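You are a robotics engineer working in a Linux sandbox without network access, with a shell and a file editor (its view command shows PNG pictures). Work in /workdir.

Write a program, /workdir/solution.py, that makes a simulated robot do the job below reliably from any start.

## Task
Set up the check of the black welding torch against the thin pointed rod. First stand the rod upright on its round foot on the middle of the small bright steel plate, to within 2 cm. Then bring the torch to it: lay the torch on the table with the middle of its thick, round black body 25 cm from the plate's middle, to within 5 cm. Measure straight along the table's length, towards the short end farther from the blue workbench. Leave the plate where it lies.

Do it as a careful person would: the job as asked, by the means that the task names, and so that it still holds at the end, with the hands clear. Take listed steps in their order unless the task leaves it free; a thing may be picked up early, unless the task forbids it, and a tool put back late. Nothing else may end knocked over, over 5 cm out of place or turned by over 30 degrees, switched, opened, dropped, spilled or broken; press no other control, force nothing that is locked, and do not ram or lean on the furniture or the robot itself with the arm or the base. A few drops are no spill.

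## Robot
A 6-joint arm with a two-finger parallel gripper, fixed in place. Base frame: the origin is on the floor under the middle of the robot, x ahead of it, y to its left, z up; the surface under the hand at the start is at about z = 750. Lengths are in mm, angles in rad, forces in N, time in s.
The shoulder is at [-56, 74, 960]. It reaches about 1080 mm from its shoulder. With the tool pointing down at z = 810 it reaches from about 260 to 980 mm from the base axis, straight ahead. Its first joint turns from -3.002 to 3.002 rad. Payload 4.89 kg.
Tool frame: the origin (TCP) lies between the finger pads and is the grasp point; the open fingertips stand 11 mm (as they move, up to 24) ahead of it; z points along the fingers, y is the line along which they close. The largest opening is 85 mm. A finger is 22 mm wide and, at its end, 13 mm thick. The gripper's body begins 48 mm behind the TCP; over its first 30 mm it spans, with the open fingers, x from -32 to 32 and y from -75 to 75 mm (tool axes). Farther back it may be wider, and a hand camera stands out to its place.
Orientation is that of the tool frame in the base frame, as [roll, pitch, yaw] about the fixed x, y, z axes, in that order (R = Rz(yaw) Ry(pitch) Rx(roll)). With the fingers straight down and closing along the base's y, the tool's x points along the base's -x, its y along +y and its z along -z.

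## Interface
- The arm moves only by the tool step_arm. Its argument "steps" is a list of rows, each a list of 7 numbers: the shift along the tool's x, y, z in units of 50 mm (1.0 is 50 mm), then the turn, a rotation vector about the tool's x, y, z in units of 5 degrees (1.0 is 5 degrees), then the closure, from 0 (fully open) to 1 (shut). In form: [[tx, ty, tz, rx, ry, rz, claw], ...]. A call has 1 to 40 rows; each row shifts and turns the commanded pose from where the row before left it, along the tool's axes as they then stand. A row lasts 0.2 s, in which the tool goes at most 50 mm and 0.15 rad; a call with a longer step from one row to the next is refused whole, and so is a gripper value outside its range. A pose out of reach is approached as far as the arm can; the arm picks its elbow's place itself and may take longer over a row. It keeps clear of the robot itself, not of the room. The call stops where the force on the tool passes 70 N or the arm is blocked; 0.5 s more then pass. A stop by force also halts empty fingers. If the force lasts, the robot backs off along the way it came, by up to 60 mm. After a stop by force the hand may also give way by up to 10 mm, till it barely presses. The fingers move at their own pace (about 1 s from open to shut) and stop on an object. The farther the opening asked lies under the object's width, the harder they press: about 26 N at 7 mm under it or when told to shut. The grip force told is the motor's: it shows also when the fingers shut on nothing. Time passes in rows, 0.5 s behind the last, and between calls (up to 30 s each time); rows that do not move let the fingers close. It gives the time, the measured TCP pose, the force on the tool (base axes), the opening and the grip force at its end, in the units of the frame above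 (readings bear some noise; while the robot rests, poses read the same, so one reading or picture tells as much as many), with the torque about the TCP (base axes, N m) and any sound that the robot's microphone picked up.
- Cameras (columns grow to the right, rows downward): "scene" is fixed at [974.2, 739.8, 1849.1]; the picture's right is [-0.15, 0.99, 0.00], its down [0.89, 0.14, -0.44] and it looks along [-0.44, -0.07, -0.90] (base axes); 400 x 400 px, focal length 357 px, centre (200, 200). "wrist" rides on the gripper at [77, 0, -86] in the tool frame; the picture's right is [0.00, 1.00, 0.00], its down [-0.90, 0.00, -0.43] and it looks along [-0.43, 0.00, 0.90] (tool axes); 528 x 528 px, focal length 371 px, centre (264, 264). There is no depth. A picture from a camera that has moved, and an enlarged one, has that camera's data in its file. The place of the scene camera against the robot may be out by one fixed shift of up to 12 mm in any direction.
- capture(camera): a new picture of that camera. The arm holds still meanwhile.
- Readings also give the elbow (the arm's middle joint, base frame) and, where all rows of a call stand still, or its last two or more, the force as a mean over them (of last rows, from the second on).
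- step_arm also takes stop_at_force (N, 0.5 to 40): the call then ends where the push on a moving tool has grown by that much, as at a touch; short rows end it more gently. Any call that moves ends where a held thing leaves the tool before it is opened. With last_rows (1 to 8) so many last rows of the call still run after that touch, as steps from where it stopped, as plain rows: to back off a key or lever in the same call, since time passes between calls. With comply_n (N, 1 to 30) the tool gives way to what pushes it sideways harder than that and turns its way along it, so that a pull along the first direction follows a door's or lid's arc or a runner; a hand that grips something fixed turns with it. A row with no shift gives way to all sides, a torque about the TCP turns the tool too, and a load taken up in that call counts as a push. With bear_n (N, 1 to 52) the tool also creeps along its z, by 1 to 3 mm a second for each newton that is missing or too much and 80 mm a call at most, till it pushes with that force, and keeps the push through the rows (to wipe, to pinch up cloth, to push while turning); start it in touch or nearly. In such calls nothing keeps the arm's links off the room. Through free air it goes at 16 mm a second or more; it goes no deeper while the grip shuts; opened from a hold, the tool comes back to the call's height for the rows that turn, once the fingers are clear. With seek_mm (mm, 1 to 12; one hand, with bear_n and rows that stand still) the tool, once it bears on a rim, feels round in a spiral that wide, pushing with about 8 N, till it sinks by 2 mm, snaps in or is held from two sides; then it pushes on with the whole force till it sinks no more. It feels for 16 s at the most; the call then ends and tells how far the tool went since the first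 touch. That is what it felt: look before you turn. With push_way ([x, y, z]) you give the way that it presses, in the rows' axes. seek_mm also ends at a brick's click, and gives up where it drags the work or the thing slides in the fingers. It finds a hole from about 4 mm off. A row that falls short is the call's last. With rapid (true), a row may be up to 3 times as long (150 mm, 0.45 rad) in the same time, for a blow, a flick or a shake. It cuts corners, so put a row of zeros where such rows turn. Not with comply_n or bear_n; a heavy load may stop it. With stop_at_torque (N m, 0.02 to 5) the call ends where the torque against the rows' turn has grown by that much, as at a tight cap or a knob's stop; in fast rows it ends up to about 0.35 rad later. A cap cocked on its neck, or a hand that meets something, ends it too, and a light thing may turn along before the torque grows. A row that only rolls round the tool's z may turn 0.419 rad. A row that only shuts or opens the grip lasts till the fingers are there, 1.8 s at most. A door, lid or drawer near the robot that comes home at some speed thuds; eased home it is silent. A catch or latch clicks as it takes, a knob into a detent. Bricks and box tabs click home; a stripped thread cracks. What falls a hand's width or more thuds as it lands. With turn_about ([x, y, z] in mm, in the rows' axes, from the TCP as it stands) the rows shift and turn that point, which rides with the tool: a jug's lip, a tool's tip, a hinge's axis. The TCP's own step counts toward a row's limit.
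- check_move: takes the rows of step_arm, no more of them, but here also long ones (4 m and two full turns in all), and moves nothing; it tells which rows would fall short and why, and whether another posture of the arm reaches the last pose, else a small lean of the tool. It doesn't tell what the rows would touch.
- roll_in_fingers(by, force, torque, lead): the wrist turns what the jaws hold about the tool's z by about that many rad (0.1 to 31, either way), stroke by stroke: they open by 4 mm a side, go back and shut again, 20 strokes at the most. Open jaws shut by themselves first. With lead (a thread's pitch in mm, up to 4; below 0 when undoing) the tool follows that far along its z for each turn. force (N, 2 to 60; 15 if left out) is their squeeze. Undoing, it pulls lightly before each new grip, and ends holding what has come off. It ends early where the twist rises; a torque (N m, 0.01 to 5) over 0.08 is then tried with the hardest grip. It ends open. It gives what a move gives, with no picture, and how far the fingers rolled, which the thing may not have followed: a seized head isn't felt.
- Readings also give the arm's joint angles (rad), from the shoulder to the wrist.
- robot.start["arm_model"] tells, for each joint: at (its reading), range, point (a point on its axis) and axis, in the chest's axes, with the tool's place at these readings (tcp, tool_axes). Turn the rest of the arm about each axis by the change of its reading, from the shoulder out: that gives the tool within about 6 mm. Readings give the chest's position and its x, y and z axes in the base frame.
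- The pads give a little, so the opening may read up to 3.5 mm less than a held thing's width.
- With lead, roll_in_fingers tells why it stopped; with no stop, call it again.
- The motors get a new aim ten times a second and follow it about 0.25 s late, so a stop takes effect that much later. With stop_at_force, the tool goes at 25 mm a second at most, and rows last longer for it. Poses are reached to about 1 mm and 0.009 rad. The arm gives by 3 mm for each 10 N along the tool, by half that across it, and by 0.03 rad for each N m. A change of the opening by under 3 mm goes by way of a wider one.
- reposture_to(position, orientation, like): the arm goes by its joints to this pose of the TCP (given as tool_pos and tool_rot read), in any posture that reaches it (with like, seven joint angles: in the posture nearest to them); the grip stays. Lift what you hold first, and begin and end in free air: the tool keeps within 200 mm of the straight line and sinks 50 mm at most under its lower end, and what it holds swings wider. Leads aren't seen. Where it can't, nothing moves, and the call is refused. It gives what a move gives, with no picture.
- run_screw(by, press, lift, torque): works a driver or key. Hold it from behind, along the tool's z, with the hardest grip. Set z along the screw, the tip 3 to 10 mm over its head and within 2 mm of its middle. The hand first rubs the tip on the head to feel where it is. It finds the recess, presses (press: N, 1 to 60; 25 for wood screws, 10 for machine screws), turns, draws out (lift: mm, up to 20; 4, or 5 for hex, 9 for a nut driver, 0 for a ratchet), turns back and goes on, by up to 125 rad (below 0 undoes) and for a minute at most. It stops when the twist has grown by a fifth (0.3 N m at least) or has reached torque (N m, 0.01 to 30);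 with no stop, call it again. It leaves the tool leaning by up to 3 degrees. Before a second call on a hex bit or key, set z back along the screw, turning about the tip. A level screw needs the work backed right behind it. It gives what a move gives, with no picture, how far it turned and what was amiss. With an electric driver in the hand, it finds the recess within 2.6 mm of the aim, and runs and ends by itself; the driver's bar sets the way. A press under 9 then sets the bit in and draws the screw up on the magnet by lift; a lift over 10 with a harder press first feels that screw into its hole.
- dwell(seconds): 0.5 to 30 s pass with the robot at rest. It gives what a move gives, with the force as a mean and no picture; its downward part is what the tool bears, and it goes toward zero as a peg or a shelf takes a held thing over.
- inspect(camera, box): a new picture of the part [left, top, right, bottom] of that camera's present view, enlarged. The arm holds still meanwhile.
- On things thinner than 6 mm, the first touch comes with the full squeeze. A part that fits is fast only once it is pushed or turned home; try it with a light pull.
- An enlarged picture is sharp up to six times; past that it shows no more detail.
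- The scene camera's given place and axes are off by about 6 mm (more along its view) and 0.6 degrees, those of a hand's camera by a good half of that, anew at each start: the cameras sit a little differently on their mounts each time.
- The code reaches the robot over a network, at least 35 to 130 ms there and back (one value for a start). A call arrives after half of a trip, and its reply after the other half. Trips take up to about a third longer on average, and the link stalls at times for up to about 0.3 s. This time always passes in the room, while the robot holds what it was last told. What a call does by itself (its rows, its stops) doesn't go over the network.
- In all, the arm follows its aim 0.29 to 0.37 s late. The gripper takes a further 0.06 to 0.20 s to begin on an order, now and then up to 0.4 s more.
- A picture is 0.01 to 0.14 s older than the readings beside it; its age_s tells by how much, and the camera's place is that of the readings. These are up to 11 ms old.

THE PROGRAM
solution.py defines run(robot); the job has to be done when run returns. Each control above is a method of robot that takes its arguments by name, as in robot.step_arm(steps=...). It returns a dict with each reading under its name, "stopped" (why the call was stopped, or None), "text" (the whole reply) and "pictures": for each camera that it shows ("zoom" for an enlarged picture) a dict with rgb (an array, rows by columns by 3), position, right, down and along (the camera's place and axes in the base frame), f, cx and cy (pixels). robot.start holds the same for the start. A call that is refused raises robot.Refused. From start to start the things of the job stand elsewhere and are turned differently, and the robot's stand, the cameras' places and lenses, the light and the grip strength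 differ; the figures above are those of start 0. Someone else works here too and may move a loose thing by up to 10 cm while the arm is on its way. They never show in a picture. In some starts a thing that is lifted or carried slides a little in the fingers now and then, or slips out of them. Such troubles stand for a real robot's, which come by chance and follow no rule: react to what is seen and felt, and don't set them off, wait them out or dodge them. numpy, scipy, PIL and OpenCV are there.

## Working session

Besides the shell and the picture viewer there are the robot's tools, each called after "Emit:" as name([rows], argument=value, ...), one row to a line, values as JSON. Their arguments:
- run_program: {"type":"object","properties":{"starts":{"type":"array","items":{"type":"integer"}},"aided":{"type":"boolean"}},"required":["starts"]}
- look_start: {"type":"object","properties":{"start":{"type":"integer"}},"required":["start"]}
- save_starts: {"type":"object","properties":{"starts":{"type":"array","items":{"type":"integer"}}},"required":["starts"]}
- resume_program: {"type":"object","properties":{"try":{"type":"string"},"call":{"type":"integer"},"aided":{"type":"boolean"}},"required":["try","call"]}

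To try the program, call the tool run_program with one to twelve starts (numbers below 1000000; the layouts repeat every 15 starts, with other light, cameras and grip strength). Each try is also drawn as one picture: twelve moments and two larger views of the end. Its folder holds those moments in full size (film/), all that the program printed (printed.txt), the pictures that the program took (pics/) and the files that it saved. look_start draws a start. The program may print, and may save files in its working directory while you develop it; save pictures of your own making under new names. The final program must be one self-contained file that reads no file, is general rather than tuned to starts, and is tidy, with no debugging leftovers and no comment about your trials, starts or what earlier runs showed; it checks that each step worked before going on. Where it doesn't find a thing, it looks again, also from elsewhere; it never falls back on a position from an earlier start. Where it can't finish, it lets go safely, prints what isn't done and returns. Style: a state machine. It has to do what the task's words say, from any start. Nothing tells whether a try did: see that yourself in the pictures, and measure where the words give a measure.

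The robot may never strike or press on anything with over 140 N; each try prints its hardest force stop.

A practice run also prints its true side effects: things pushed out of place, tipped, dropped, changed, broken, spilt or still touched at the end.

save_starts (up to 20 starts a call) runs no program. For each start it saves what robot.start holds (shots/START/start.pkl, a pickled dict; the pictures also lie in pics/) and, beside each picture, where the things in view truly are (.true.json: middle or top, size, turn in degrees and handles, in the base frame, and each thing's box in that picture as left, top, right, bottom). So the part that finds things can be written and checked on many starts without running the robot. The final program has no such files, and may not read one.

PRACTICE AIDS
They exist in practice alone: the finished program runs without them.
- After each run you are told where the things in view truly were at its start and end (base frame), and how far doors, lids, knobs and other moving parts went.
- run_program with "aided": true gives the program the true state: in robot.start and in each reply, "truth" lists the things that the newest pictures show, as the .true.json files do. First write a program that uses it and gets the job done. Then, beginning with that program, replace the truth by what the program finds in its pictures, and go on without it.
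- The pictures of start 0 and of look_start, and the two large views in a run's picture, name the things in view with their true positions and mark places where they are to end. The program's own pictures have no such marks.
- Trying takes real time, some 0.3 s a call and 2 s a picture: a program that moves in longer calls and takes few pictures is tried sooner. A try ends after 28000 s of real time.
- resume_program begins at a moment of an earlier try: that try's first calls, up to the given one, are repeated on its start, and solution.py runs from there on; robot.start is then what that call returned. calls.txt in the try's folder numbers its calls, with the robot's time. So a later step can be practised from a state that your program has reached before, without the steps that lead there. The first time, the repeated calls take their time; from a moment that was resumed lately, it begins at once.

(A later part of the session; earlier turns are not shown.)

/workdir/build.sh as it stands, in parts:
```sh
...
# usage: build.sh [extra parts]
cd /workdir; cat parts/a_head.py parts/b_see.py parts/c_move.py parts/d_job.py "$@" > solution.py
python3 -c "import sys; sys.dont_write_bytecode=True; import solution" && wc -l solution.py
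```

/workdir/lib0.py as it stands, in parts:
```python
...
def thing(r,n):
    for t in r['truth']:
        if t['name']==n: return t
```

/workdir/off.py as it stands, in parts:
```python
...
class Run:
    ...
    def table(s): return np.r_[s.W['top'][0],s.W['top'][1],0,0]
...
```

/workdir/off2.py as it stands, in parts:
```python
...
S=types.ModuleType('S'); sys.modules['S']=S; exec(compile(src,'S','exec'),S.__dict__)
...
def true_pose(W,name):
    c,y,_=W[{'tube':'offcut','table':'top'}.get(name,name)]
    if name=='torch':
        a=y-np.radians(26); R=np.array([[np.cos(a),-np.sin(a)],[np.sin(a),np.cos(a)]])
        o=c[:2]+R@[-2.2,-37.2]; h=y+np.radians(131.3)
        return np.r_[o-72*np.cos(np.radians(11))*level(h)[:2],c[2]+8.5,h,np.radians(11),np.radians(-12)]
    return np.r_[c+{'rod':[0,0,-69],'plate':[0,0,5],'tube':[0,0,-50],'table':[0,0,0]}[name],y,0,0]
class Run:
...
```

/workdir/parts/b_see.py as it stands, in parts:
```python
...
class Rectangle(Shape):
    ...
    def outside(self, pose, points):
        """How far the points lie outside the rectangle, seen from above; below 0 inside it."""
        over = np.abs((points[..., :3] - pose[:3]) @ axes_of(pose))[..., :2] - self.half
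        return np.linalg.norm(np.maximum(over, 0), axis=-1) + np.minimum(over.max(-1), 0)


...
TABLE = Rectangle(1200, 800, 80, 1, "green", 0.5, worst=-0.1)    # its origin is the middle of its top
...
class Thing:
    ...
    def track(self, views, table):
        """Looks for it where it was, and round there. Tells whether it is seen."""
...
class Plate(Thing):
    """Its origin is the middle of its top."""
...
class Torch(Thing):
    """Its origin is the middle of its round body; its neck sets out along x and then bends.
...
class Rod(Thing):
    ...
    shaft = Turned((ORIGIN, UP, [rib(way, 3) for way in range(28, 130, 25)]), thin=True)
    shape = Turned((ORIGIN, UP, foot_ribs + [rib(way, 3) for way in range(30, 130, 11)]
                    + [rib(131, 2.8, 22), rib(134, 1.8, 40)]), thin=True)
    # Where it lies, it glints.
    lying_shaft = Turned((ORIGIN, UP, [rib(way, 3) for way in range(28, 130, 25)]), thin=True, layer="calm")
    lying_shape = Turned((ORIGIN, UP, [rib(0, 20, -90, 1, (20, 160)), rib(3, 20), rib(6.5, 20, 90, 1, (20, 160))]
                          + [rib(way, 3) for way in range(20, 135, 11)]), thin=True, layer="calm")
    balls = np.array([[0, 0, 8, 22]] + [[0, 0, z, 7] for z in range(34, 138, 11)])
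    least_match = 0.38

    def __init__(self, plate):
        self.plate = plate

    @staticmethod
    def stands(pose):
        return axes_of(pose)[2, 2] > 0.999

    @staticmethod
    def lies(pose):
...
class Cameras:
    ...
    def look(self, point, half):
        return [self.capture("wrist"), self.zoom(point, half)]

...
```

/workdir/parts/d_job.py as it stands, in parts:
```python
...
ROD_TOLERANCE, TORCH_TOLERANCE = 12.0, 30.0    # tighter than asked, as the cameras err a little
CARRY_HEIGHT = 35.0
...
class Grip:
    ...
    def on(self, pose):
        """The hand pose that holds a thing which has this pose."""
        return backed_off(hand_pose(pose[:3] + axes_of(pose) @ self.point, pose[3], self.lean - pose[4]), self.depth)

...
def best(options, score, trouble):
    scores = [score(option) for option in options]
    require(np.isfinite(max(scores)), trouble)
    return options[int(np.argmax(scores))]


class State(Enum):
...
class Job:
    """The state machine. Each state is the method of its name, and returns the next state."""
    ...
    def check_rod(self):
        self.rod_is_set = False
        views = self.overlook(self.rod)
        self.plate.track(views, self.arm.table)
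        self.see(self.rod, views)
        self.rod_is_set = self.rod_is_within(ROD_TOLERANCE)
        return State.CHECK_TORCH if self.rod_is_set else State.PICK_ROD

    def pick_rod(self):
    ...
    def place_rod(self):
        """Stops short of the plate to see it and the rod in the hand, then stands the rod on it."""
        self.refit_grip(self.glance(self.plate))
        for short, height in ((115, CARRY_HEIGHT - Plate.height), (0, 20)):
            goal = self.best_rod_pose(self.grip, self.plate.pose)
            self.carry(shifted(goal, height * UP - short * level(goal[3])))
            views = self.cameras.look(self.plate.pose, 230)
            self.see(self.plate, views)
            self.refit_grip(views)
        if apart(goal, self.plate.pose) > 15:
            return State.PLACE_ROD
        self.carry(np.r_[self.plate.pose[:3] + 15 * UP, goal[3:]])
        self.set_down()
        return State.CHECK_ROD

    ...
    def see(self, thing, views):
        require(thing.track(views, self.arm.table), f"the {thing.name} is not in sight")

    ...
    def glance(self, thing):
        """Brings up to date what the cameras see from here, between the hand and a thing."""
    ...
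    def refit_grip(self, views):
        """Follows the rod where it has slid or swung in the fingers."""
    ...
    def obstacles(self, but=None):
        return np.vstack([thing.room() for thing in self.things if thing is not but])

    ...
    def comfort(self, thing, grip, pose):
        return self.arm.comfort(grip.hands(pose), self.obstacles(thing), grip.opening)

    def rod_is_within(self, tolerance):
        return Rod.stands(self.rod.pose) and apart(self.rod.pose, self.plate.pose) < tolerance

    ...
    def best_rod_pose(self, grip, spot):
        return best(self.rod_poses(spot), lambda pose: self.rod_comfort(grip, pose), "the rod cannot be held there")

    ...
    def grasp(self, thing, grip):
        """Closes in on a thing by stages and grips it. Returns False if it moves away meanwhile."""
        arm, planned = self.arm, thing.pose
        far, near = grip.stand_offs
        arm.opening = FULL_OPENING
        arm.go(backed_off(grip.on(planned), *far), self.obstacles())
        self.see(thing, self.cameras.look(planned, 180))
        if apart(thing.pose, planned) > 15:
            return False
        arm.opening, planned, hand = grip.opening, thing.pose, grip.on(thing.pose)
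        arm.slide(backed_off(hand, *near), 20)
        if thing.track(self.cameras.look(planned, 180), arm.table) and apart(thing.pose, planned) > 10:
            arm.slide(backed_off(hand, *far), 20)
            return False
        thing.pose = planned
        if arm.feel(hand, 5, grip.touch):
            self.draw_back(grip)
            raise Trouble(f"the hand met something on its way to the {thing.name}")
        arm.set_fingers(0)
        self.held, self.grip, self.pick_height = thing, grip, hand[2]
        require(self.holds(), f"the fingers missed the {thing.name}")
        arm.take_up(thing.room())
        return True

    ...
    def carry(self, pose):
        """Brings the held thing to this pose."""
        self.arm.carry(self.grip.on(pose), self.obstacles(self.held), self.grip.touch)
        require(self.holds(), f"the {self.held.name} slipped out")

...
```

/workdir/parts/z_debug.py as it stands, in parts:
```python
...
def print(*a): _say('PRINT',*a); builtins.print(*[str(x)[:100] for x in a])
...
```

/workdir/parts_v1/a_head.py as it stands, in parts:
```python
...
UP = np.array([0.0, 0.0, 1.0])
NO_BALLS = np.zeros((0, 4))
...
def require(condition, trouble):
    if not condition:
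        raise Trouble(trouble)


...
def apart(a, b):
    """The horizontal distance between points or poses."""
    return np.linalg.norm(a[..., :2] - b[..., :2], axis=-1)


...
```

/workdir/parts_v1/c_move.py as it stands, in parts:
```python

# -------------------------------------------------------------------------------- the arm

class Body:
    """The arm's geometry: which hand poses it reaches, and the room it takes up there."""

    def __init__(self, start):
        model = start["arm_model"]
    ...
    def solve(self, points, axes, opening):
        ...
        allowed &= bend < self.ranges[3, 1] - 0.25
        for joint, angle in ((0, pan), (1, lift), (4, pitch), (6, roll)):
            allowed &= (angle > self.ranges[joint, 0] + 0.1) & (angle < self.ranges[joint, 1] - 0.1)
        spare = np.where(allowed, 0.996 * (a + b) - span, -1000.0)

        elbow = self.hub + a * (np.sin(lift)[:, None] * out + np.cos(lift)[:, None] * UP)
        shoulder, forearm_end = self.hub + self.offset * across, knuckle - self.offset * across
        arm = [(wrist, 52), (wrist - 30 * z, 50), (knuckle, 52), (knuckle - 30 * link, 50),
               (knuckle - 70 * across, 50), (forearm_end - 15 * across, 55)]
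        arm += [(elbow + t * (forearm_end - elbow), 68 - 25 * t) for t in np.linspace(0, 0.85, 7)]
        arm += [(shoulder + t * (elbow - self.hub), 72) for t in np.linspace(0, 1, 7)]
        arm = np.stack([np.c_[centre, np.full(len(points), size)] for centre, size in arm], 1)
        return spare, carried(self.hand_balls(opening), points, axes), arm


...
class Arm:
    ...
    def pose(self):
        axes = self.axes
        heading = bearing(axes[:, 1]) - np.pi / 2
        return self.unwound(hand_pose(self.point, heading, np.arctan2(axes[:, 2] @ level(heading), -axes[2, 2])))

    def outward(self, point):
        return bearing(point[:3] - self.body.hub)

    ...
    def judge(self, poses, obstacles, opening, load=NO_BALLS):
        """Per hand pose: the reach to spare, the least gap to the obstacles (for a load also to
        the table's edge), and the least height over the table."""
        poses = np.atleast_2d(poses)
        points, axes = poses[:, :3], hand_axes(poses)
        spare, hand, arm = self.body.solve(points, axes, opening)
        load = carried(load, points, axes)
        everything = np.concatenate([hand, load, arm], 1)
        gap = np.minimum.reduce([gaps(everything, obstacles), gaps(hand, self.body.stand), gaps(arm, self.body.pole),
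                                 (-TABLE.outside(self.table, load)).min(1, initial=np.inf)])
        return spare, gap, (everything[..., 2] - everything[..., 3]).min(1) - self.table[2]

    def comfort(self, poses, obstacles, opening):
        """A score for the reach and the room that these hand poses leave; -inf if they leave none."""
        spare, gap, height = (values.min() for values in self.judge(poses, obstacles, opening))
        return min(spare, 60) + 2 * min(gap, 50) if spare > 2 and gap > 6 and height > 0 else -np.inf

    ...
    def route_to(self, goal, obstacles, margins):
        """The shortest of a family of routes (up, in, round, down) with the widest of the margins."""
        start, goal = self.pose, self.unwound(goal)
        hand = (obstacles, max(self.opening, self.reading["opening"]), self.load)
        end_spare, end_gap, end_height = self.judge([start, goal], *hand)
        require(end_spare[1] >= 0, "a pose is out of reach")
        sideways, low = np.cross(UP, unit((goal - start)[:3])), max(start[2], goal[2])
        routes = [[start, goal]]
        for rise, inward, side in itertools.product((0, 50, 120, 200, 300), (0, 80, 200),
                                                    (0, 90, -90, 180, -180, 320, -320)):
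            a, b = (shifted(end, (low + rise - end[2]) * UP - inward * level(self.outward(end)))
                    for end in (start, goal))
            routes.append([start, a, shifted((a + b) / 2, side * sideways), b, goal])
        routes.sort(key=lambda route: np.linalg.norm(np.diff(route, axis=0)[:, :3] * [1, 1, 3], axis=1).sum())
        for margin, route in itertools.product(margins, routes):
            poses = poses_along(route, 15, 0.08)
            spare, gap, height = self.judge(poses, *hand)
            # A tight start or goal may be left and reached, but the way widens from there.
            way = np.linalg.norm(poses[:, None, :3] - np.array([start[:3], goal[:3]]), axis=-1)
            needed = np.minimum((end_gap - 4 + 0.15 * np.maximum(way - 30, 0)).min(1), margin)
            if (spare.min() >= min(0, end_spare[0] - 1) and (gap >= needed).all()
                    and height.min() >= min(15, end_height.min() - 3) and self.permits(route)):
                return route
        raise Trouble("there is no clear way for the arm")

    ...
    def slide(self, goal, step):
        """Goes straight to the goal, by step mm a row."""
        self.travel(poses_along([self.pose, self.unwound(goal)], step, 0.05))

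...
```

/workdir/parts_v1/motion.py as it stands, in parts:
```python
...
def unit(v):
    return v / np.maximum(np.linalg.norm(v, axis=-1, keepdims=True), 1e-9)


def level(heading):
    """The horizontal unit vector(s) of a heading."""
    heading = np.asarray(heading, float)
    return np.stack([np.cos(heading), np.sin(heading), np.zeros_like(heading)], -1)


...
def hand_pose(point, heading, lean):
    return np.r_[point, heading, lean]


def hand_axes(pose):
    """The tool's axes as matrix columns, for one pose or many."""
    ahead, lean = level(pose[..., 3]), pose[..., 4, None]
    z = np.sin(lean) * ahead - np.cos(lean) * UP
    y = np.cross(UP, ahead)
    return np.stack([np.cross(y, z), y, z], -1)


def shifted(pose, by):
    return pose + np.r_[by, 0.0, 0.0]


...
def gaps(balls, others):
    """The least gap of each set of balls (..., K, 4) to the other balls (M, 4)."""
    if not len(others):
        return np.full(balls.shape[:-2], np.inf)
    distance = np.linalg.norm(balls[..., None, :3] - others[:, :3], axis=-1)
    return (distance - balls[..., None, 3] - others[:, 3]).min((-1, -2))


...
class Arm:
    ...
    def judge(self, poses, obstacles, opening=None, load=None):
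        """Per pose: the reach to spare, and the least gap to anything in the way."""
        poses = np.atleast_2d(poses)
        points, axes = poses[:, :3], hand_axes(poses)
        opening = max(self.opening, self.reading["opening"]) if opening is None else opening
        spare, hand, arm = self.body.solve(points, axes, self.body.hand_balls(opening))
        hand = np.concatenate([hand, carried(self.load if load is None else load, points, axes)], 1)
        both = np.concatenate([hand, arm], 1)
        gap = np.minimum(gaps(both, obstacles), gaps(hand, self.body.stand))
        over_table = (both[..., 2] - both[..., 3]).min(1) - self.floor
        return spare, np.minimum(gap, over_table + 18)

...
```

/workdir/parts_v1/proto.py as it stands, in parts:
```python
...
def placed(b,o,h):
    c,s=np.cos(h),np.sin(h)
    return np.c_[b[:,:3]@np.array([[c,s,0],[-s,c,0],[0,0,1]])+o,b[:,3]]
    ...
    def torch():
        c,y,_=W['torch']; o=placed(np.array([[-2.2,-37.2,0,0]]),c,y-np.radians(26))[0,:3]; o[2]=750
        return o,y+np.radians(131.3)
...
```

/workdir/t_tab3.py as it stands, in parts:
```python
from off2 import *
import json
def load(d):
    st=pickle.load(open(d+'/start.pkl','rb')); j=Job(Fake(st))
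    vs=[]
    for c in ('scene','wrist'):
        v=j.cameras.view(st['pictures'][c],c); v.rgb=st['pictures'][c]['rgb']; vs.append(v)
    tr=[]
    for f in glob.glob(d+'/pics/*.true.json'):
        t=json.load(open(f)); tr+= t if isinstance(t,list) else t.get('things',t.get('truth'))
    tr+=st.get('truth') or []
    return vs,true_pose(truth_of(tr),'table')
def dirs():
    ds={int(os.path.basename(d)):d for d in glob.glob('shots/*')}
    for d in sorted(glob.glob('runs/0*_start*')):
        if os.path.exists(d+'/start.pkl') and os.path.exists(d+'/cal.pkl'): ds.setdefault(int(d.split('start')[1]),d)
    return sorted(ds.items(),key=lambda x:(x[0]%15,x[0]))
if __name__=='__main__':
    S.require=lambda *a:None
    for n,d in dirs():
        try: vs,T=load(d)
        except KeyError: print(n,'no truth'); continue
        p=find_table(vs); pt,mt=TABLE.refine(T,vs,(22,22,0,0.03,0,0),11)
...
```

View /workdir/v/a.png

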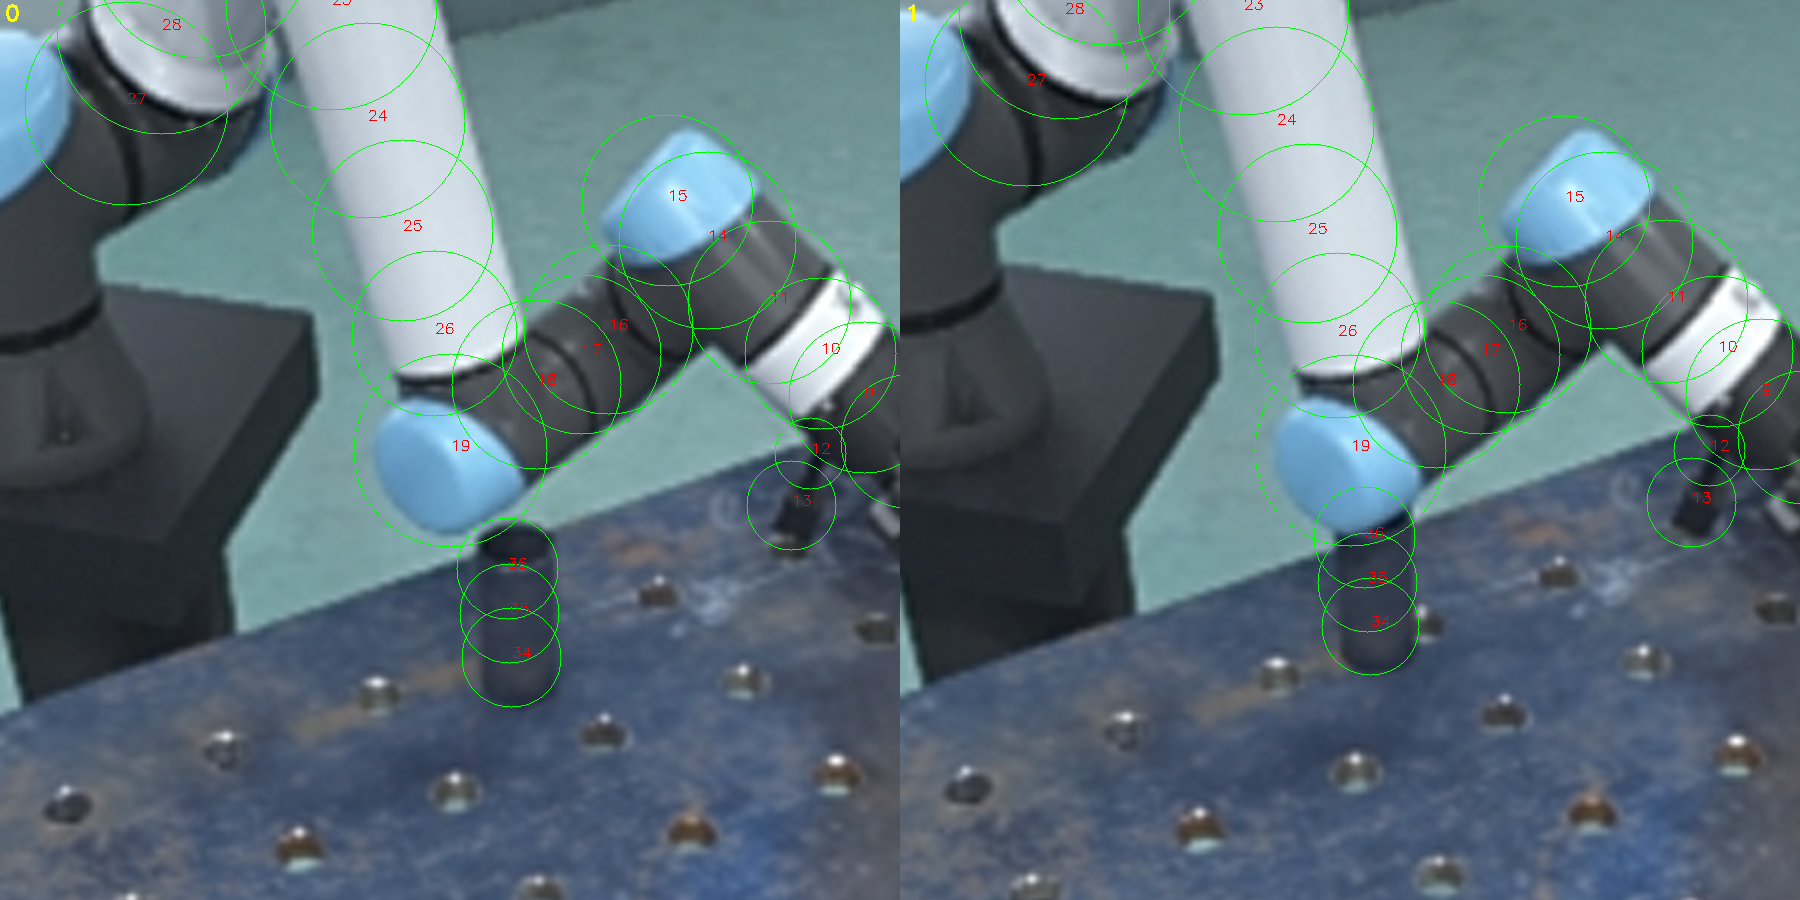

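```bash
cd /workdir && python3 - <<'E'
def rep(a,b):
    global s
    assert s.count(a)==1,(s.count(a),a)
    s=s.replace(a,b)
p='parts/c_move.py'; s=open(p).read()
rep('''               (knuckle - 70 * across, 50), (forearm_end - 15 * across, 55)]
''','''               (knuckle - 70 * across, 50), (forearm_end - 15 * across, 55),
               (forearm_end + 28 * unit(forearm_end - elbow), 52)]
''')
rep('''        gap = np.minimum.reduce([gaps(everything, obstacles), gaps(hand, self.body.stand), gaps(arm, self.body.pole),
                                 (-TABLE.outside(self.table, load)).min(1, initial=np.inf)])
''','''        gap = np.minimum.reduce([gaps(hand, obstacles), gaps(load, obstacles), gaps(arm, obstacles) - ARM_MARGIN,
                                 gaps(hand, self.body.stand), gaps(arm, self.body.pole),
                                 (-TABLE.outside(self.table, load)).min(1, initial=np.inf)])
''')
rep('''    def comfort(self, poses, obstacles, opening):
        """A score for the reach and the room that these hand poses leave; -inf if they leave none."""
        spare, gap, height = (values.min() for values in self.judge(poses, obstacles, opening))
''','''    def comfort(self, poses, obstacles, opening, load=NO_BALLS):
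        """A score for the reach and the room that these hand poses leave; -inf if they leave none."""
        spare, gap, height = (values.min() for values in self.judge(poses, obstacles, opening, load))
''')
rep('''        hand = (obstacles, max(self.opening, self.reading["opening"]), self.load)
        end_spare, end_gap, end_height = self.judge([start, goal], *hand)
        require(end_spare[1] >= 0, "a pose is out of reach")
''','''        opening = max(self.opening, self.reading["opening"])
        require(np.isfinite(self.comfort(goal, obstacles, opening)), "a pose is out of reach or too tight")
        end_spare, end_gap, end_height = self.judge([start, goal], obstacles, opening, self.load)
''')
rep('''self.judge(poses, *hand)''','''self.judge(poses, obstacles, opening, self.load)''')
rep('''# -------------------------------------------------------------------------------- the arm

''','''# -------------------------------------------------------------------------------- the arm

ARM_MARGIN = 15.0    # the arm's links feel nothing, so they keep farther off things than the hand


''')
open(p,'w').write(s)

p='parts/d_job.py'; s=open(p).read()
rep('''        self.plate.track(views, self.arm.table)
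        self.see(self.rod, views)
        self.rod_is_set = self.rod_is_within(ROD_TOLERANCE)
        return State.CHECK_TORCH if self.rod_is_set else State.PICK_ROD
''','''        plate_is_seen = self.plate.track(views, self.arm.table)
        self.see(self.rod, views)
        if not self.rod_is_within(ROD_TOLERANCE):
            return State.PICK_ROD
        require(plate_is_seen, "the plate is not in sight")
        self.rod_is_set = True
        return State.CHECK_TORCH
''')
rep('''        self.refit_grip(self.glance(self.plate))
        for short, height in ((115, CARRY_HEIGHT - Plate.height), (0, 20)):
            goal = self.best_rod_pose(self.grip, self.plate.pose)
            self.carry(shifted(goal, height * UP - short * level(goal[3])))
            views = self.cameras.look(self.plate.pose, 230)
            self.see(self.plate, views)
            self.refit_grip(views)
        if apart(goal, self.plate.pose) > 15:
            return State.PLACE_ROD
        self.carry(np.r_[self.plate.pose[:3] + 15 * UP, goal[3:]])
''','''        def stop(turn):
            return shifted(goal, (CARRY_HEIGHT - Plate.height) * UP - 115 * level(arm.outward(goal) + turn))

        def score(turn):
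            return arm.comfort(grip.on(stop(turn)), self.obstacles(self.rod), grip.opening, arm.load) - 40 * abs(turn)

        arm, grip = self.arm, self.grip
        self.refit_grip(self.glance(self.plate))
        goal = self.best_rod_pose(grip, self.plate.pose)
        self.carry(stop(best(np.radians(np.arange(-120, 121, 30)), score, "there is no room by the plate")))
        self.refit_grip(self.glance(self.plate))
        goal = self.best_rod_pose(grip, self.plate.pose)
        self.carry(shifted(goal, 20 * UP))
        self.refit_grip(self.glance(self.plate))
        if apart(goal, self.plate.pose) > 15:
            return State.PLACE_ROD
        self.carry(np.r_[self.plate.pose[:3] + 15 * UP, goal[3:]])
''')
rep('''        if thing.track(self.cameras.look(planned, 180), arm.table) and apart(thing.pose, planned) > 10:
''','''        if not thing.track(self.cameras.look(planned, 180), arm.table) or apart(thing.pose, planned) > 12:
''')
open(p,'w').write(s)

p='parts/b_see.py'; s=open(p).read()
rep('''    least_match = 0.38

    def __init__(self, plate):''','''    least_match = 0.35

    def __init__(self, plate):''')
open(p,'w').write(s)
E
cat > t_plan.py <<'E'
"""dry-run the planning on true poses (optionally with things shifted at random), with a fake arm that goes where told"""
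from t_tab3 import *
class Sim:
    Refused=KeyError
    def __init__(s,start): s.start=start
    def check_move(s,**k): return ''
def dry(st,W,rng=None,verbose=True):
    j=Job(Sim(st)); a=j.arm; a.table=true_pose(W,'table'); a.reading=dict(st); out=[]; worst=[1e9]
    for t in j.things:
        try: t.pose=true_pose(W,t.name)
        except KeyError: pass
    j.torch.pose[4:]=Torch.pitch,Torch.rolls[0]
    if rng is not None:
        for _ in range(100):
            t=j.things[rng.integers(4)]
            if t.pose is None: continue
            p=shifted(t.pose,rng.uniform(50,100)*level(rng.uniform(0,7))); room=placed(t.balls,p)
            if gaps(room,j.obstacles(t))>15 and TABLE.outside(a.table,room).max()<-25: t.pose=p; out.append(f'moved {t.name}'); break
    j.away=level(a.table[3])*np.sign(level(a.table[3])@(j.torch.pose-j.plate.pose)[:3])
    def follow(poses,**k):
        poses=np.atleast_2d(poses); thing=j.held or j.target
        g=a.judge(poses,j.obstacles(thing),a.opening)[1].min(); worst[0]=min(worst[0],g)
        p=poses[-1]; a.reading=dict(a.reading,tool_pos=p[:3],tool_rot=Rotation.from_matrix(hand_axes(p)).as_euler('xyz'),opening=a.opening if not j.held else j.grip.width)
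    a.follow=follow; j.target=None
    def fingers(o): a.opening=o; a.reading['opening']=o or (6 if j.target is j.rod else 35); return a.reading['opening']
    a.set_fingers=fingers; a.weigh=lambda: j.held.weight if j.held and not j.down else 0; j.down=False
    j.cameras.look=lambda *x:[]; j.rod.track_in_hand=lambda *x:False
    for t in j.things: t.track=lambda *x:True
    sd=j.set_down
    def set_down():
        j.down=True; th=j.held; feel=a.feel; a.feel=lambda *x:a.slide(shifted(a.pose,-(15 if th is j.rod else 35)*UP),5); out.append(f'{th.name} lean {np.degrees(j.grip.lean):.0f} gap {worst[0]:.0f}'); sd(); a.feel=feel; j.down=False; worst[0]=1e9
    j.set_down=set_down; state=State.CHECK_ROD; S.print=lambda *x:None
    a.follow([hand_pose(a.table[:3]+440*UP,a.outward(a.table)+1.5,0.8)])
    try:
        for _ in range(14):
            j.target={'ROD':j.rod,'TORCH':j.torch}[state.name.split('_')[1]]
            state=getattr(j,state.name.lower())()
            if state is State.DONE: break
        else: out.append('LOOP')
    except Trouble as e: out.append(f'TROUBLE {state.name} {e}')
    return out
def layouts():
    L={}
    for d in sorted(glob.glob('runs/0*_start*')):
        n=int(d.split('start')[1])%15
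        if n in L or not os.path.exists(d+'/cal.pkl') or not os.path.exists(d+'/start.pkl'): continue
        try: R=Run(d)
        except Exception: continue
        if R.log and all(k in R.Ws[0] for k in('top','rod','plate','torch','offcut')): L[n]=(R.start,R.Ws[min(10,len(R.Ws)-1)])
    return L
if __name__=='__main__':
    L=layouts(); k=int(sys.argv[1]) if len(sys.argv)>1 else 0
    for n in sorted(L):
        t0=time.time(); print(n,dry(*L[n]),'%.0fs'%(time.time()-t0),flush=True)
        for r in range(k):
            o=dry(*L[n],np.random.default_rng(100*n+r))
            if any('TROUBLE' in x or 'LOOP' in x for x in o): print('    ',r,o,flush=True)
E
python3 t_plan.py
```

```text
0 ['rod lean 57 gap 54', 'torch lean -42 gap 85'] 2s
1 ['rod lean 35 gap 77', 'torch lean -42 gap 77'] 2s
2 ['rod lean 35 gap 61', 'torch lean -42 gap 53'] 2s
3 ['rod lean 52 gap 38', 'torch lean -42 gap 85'] 4s
4 ['rod lean 25 gap 67', 'torch lean -42 gap 85'] 2s
5 ['rod lean 52 gap 43', 'torch lean -42 gap 85'] 4s
6 ['rod lean 35 gap 72', 'torch lean -42 gap 85'] 2s
7 ['rod lean 35 gap 55', 'torch lean -42 gap 54'] 2s
8 ['rod lean 35 gap 55', 'torch lean -42 gap 76'] 4s
9 ['rod lean 45 gap 88', 'torch lean -42 gap 85'] 3s
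10 ['rod lean 35 gap 65', 'torch lean -42 gap 30'] 4s
11 ['rod lean 35 gap 50', 'torch lean -42 gap 85'] 2s
12 ['rod lean 25 gap 65', 'torch lean -42 gap 64'] 3s
13 ['rod lean 35 gap 73', 'torch lean -42 gap 72'] 2s
14 ['rod lean 35 gap 51', 'torch lean -42 gap 85'] 2s
```

```bash
cd /workdir && ls && cat build.sh && wc -l parts/*.py && cat parts/a_head.py
```

```text
build.sh
cal0.npy
cal0.py
ends.py
fit0.py
fit1.py
lib0.py
mont.py
off.py
off2.py
parts
parts_v1
pics
runs
score.py
shots
showlog.py
slides.py
solution.py
start0
stats.py
t1.py
t2.py
t2s.py
t3.py
t4.py
t5.py
t6.py
t7.py
t_ask.py
t_ask2.py
t_ask3.py
t_cal.py
t_dim.py
t_obj.py
t_obj2.py
t_obj3.py
t_obj4.py
t_ov.py
t_ov2.py
t_ov3.py
t_ov4.py
t_plan.py
t_tab3.py
t_tab4.py
t_tab5.py
t_tab6.py
t_table.py
t_table2.py
v
vz.py
#!/bin/sh
# usage: build.sh [extra parts]
cd /workdir; cat parts/a_head.py parts/b_see.py parts/c_move.py parts/d_job.py "$@" > solution.py
python3 -c "import sys; sys.dont_write_bytecode=True; import solution" && wc -l solution.py
   102 parts/a_head.py
   484 parts/b_see.py
   219 parts/c_move.py
   372 parts/d_job.py
     1 parts/k_edge.py
     1 parts/k_knock.py
   275 parts/motion.py
   142 parts/proto.py
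   416 parts/proto_full.py
     2 parts/t_go.py
     3 parts/t_look.py
    17 parts/t_map.py
    20 parts/t_stage.py
     9 parts/t_stuck.py
    10 parts/t_sweep.py
    15 parts/t_topple.py
   321 parts/vision.py
    78 parts/z_debug.py
  2487 total
"""Sets up the torch check: stands the pointed rod on the middle of the steel plate, then lays
the torch 25 cm from the plate, towards the table's end that is farther from the workbench.

Lengths are in mm, angles in rad and forces in N, all in the robot's base frame.
"""
import itertools
from contextlib import suppress
from dataclasses import dataclass
from enum import Enum, auto

import cv2
import numpy as np
from scipy.ndimage import map_coordinates
from scipy.optimize import least_squares
from scipy.spatial.transform import Rotation

UP = np.array([0.0, 0.0, 1.0])
NO_BALLS = np.zeros((0, 4))
FULL_OPENING = 85.0
ROUGH_TABLE_HEIGHT = 750.0


class Trouble(Exception):
    """A step did not work out."""


def require(condition, trouble):
    if not condition:
        raise Trouble(trouble)


# ------------------------------------------------------------------------------- geometry
# A thing's pose is [x, y, z, heading, pitch, roll]. The room it takes up is a set of balls,
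# each [x, y, z, radius].
# A hand pose is [x, y, z, heading, lean]: the jaws close horizontally, the camera is on the
# side opposite to the heading, and the fingers lean from straight down towards the heading.

def wrap(angle):
    return (angle + np.pi) % (2 * np.pi) - np.pi


def unit(v):
    return v / np.maximum(np.linalg.norm(v, axis=-1, keepdims=True), 1e-9)


def level(heading):
    """The horizontal unit vector(s) of a heading."""
    heading = np.asarray(heading, float)
    return np.stack([np.cos(heading), np.sin(heading), np.zeros_like(heading)], -1)


def bearing(v):
    return np.arctan2(v[..., 1], v[..., 0])


def apart(a, b):
    """The horizontal distance between points or poses."""
    return np.linalg.norm(a[..., :2] - b[..., :2], axis=-1)


def thing_pose(point, heading=0.0, pitch=0.0, roll=0.0):
    return np.r_[point, heading, pitch, roll]


def axes_of(poses):
    return Rotation.from_euler("ZYX", poses[..., 3:]).as_matrix()


def hand_pose(point, heading, lean):
    return np.r_[point, heading, lean]


def hand_axes(poses):
    """The tool's axes as matrix columns, for one hand pose or many."""
    ahead, lean = level(poses[..., 3]), poses[..., 4, None]
    z = np.sin(lean) * ahead - np.cos(lean) * UP
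    y = np.cross(UP, ahead)
    return np.stack([np.cross(y, z), y, z], -1)


def shifted(pose, by):
    return np.r_[pose[:3] + by, pose[3:]]


def backed_off(hand, distance, rise=0.0):
    return shifted(hand, rise * UP - distance * hand_axes(hand)[:, 2])


def carried(balls, points, axes):
    """Balls given in a frame's own axes, at each of the frame's places (N, 3), (N, 3, 3)."""
    centres = points[:, None] + balls[:, :3] @ axes.transpose(0, 2, 1)
    return np.concatenate([centres, np.broadcast_to(balls[:, 3:], centres.shape[:2] + (1,))], -1)


def placed(balls, pose):
    return carried(balls, pose[None, :3], axes_of(pose[None]))[0]


def gaps(balls, others):
    """The least gap of each set of balls (..., K, 4) to the other balls (M, 4)."""
    distance = np.linalg.norm(balls[..., None, :3] - others[:, :3], axis=-1)
    return (distance - balls[..., None, 3] - others[:, 3]).min((-1, -2), initial=np.inf)
```

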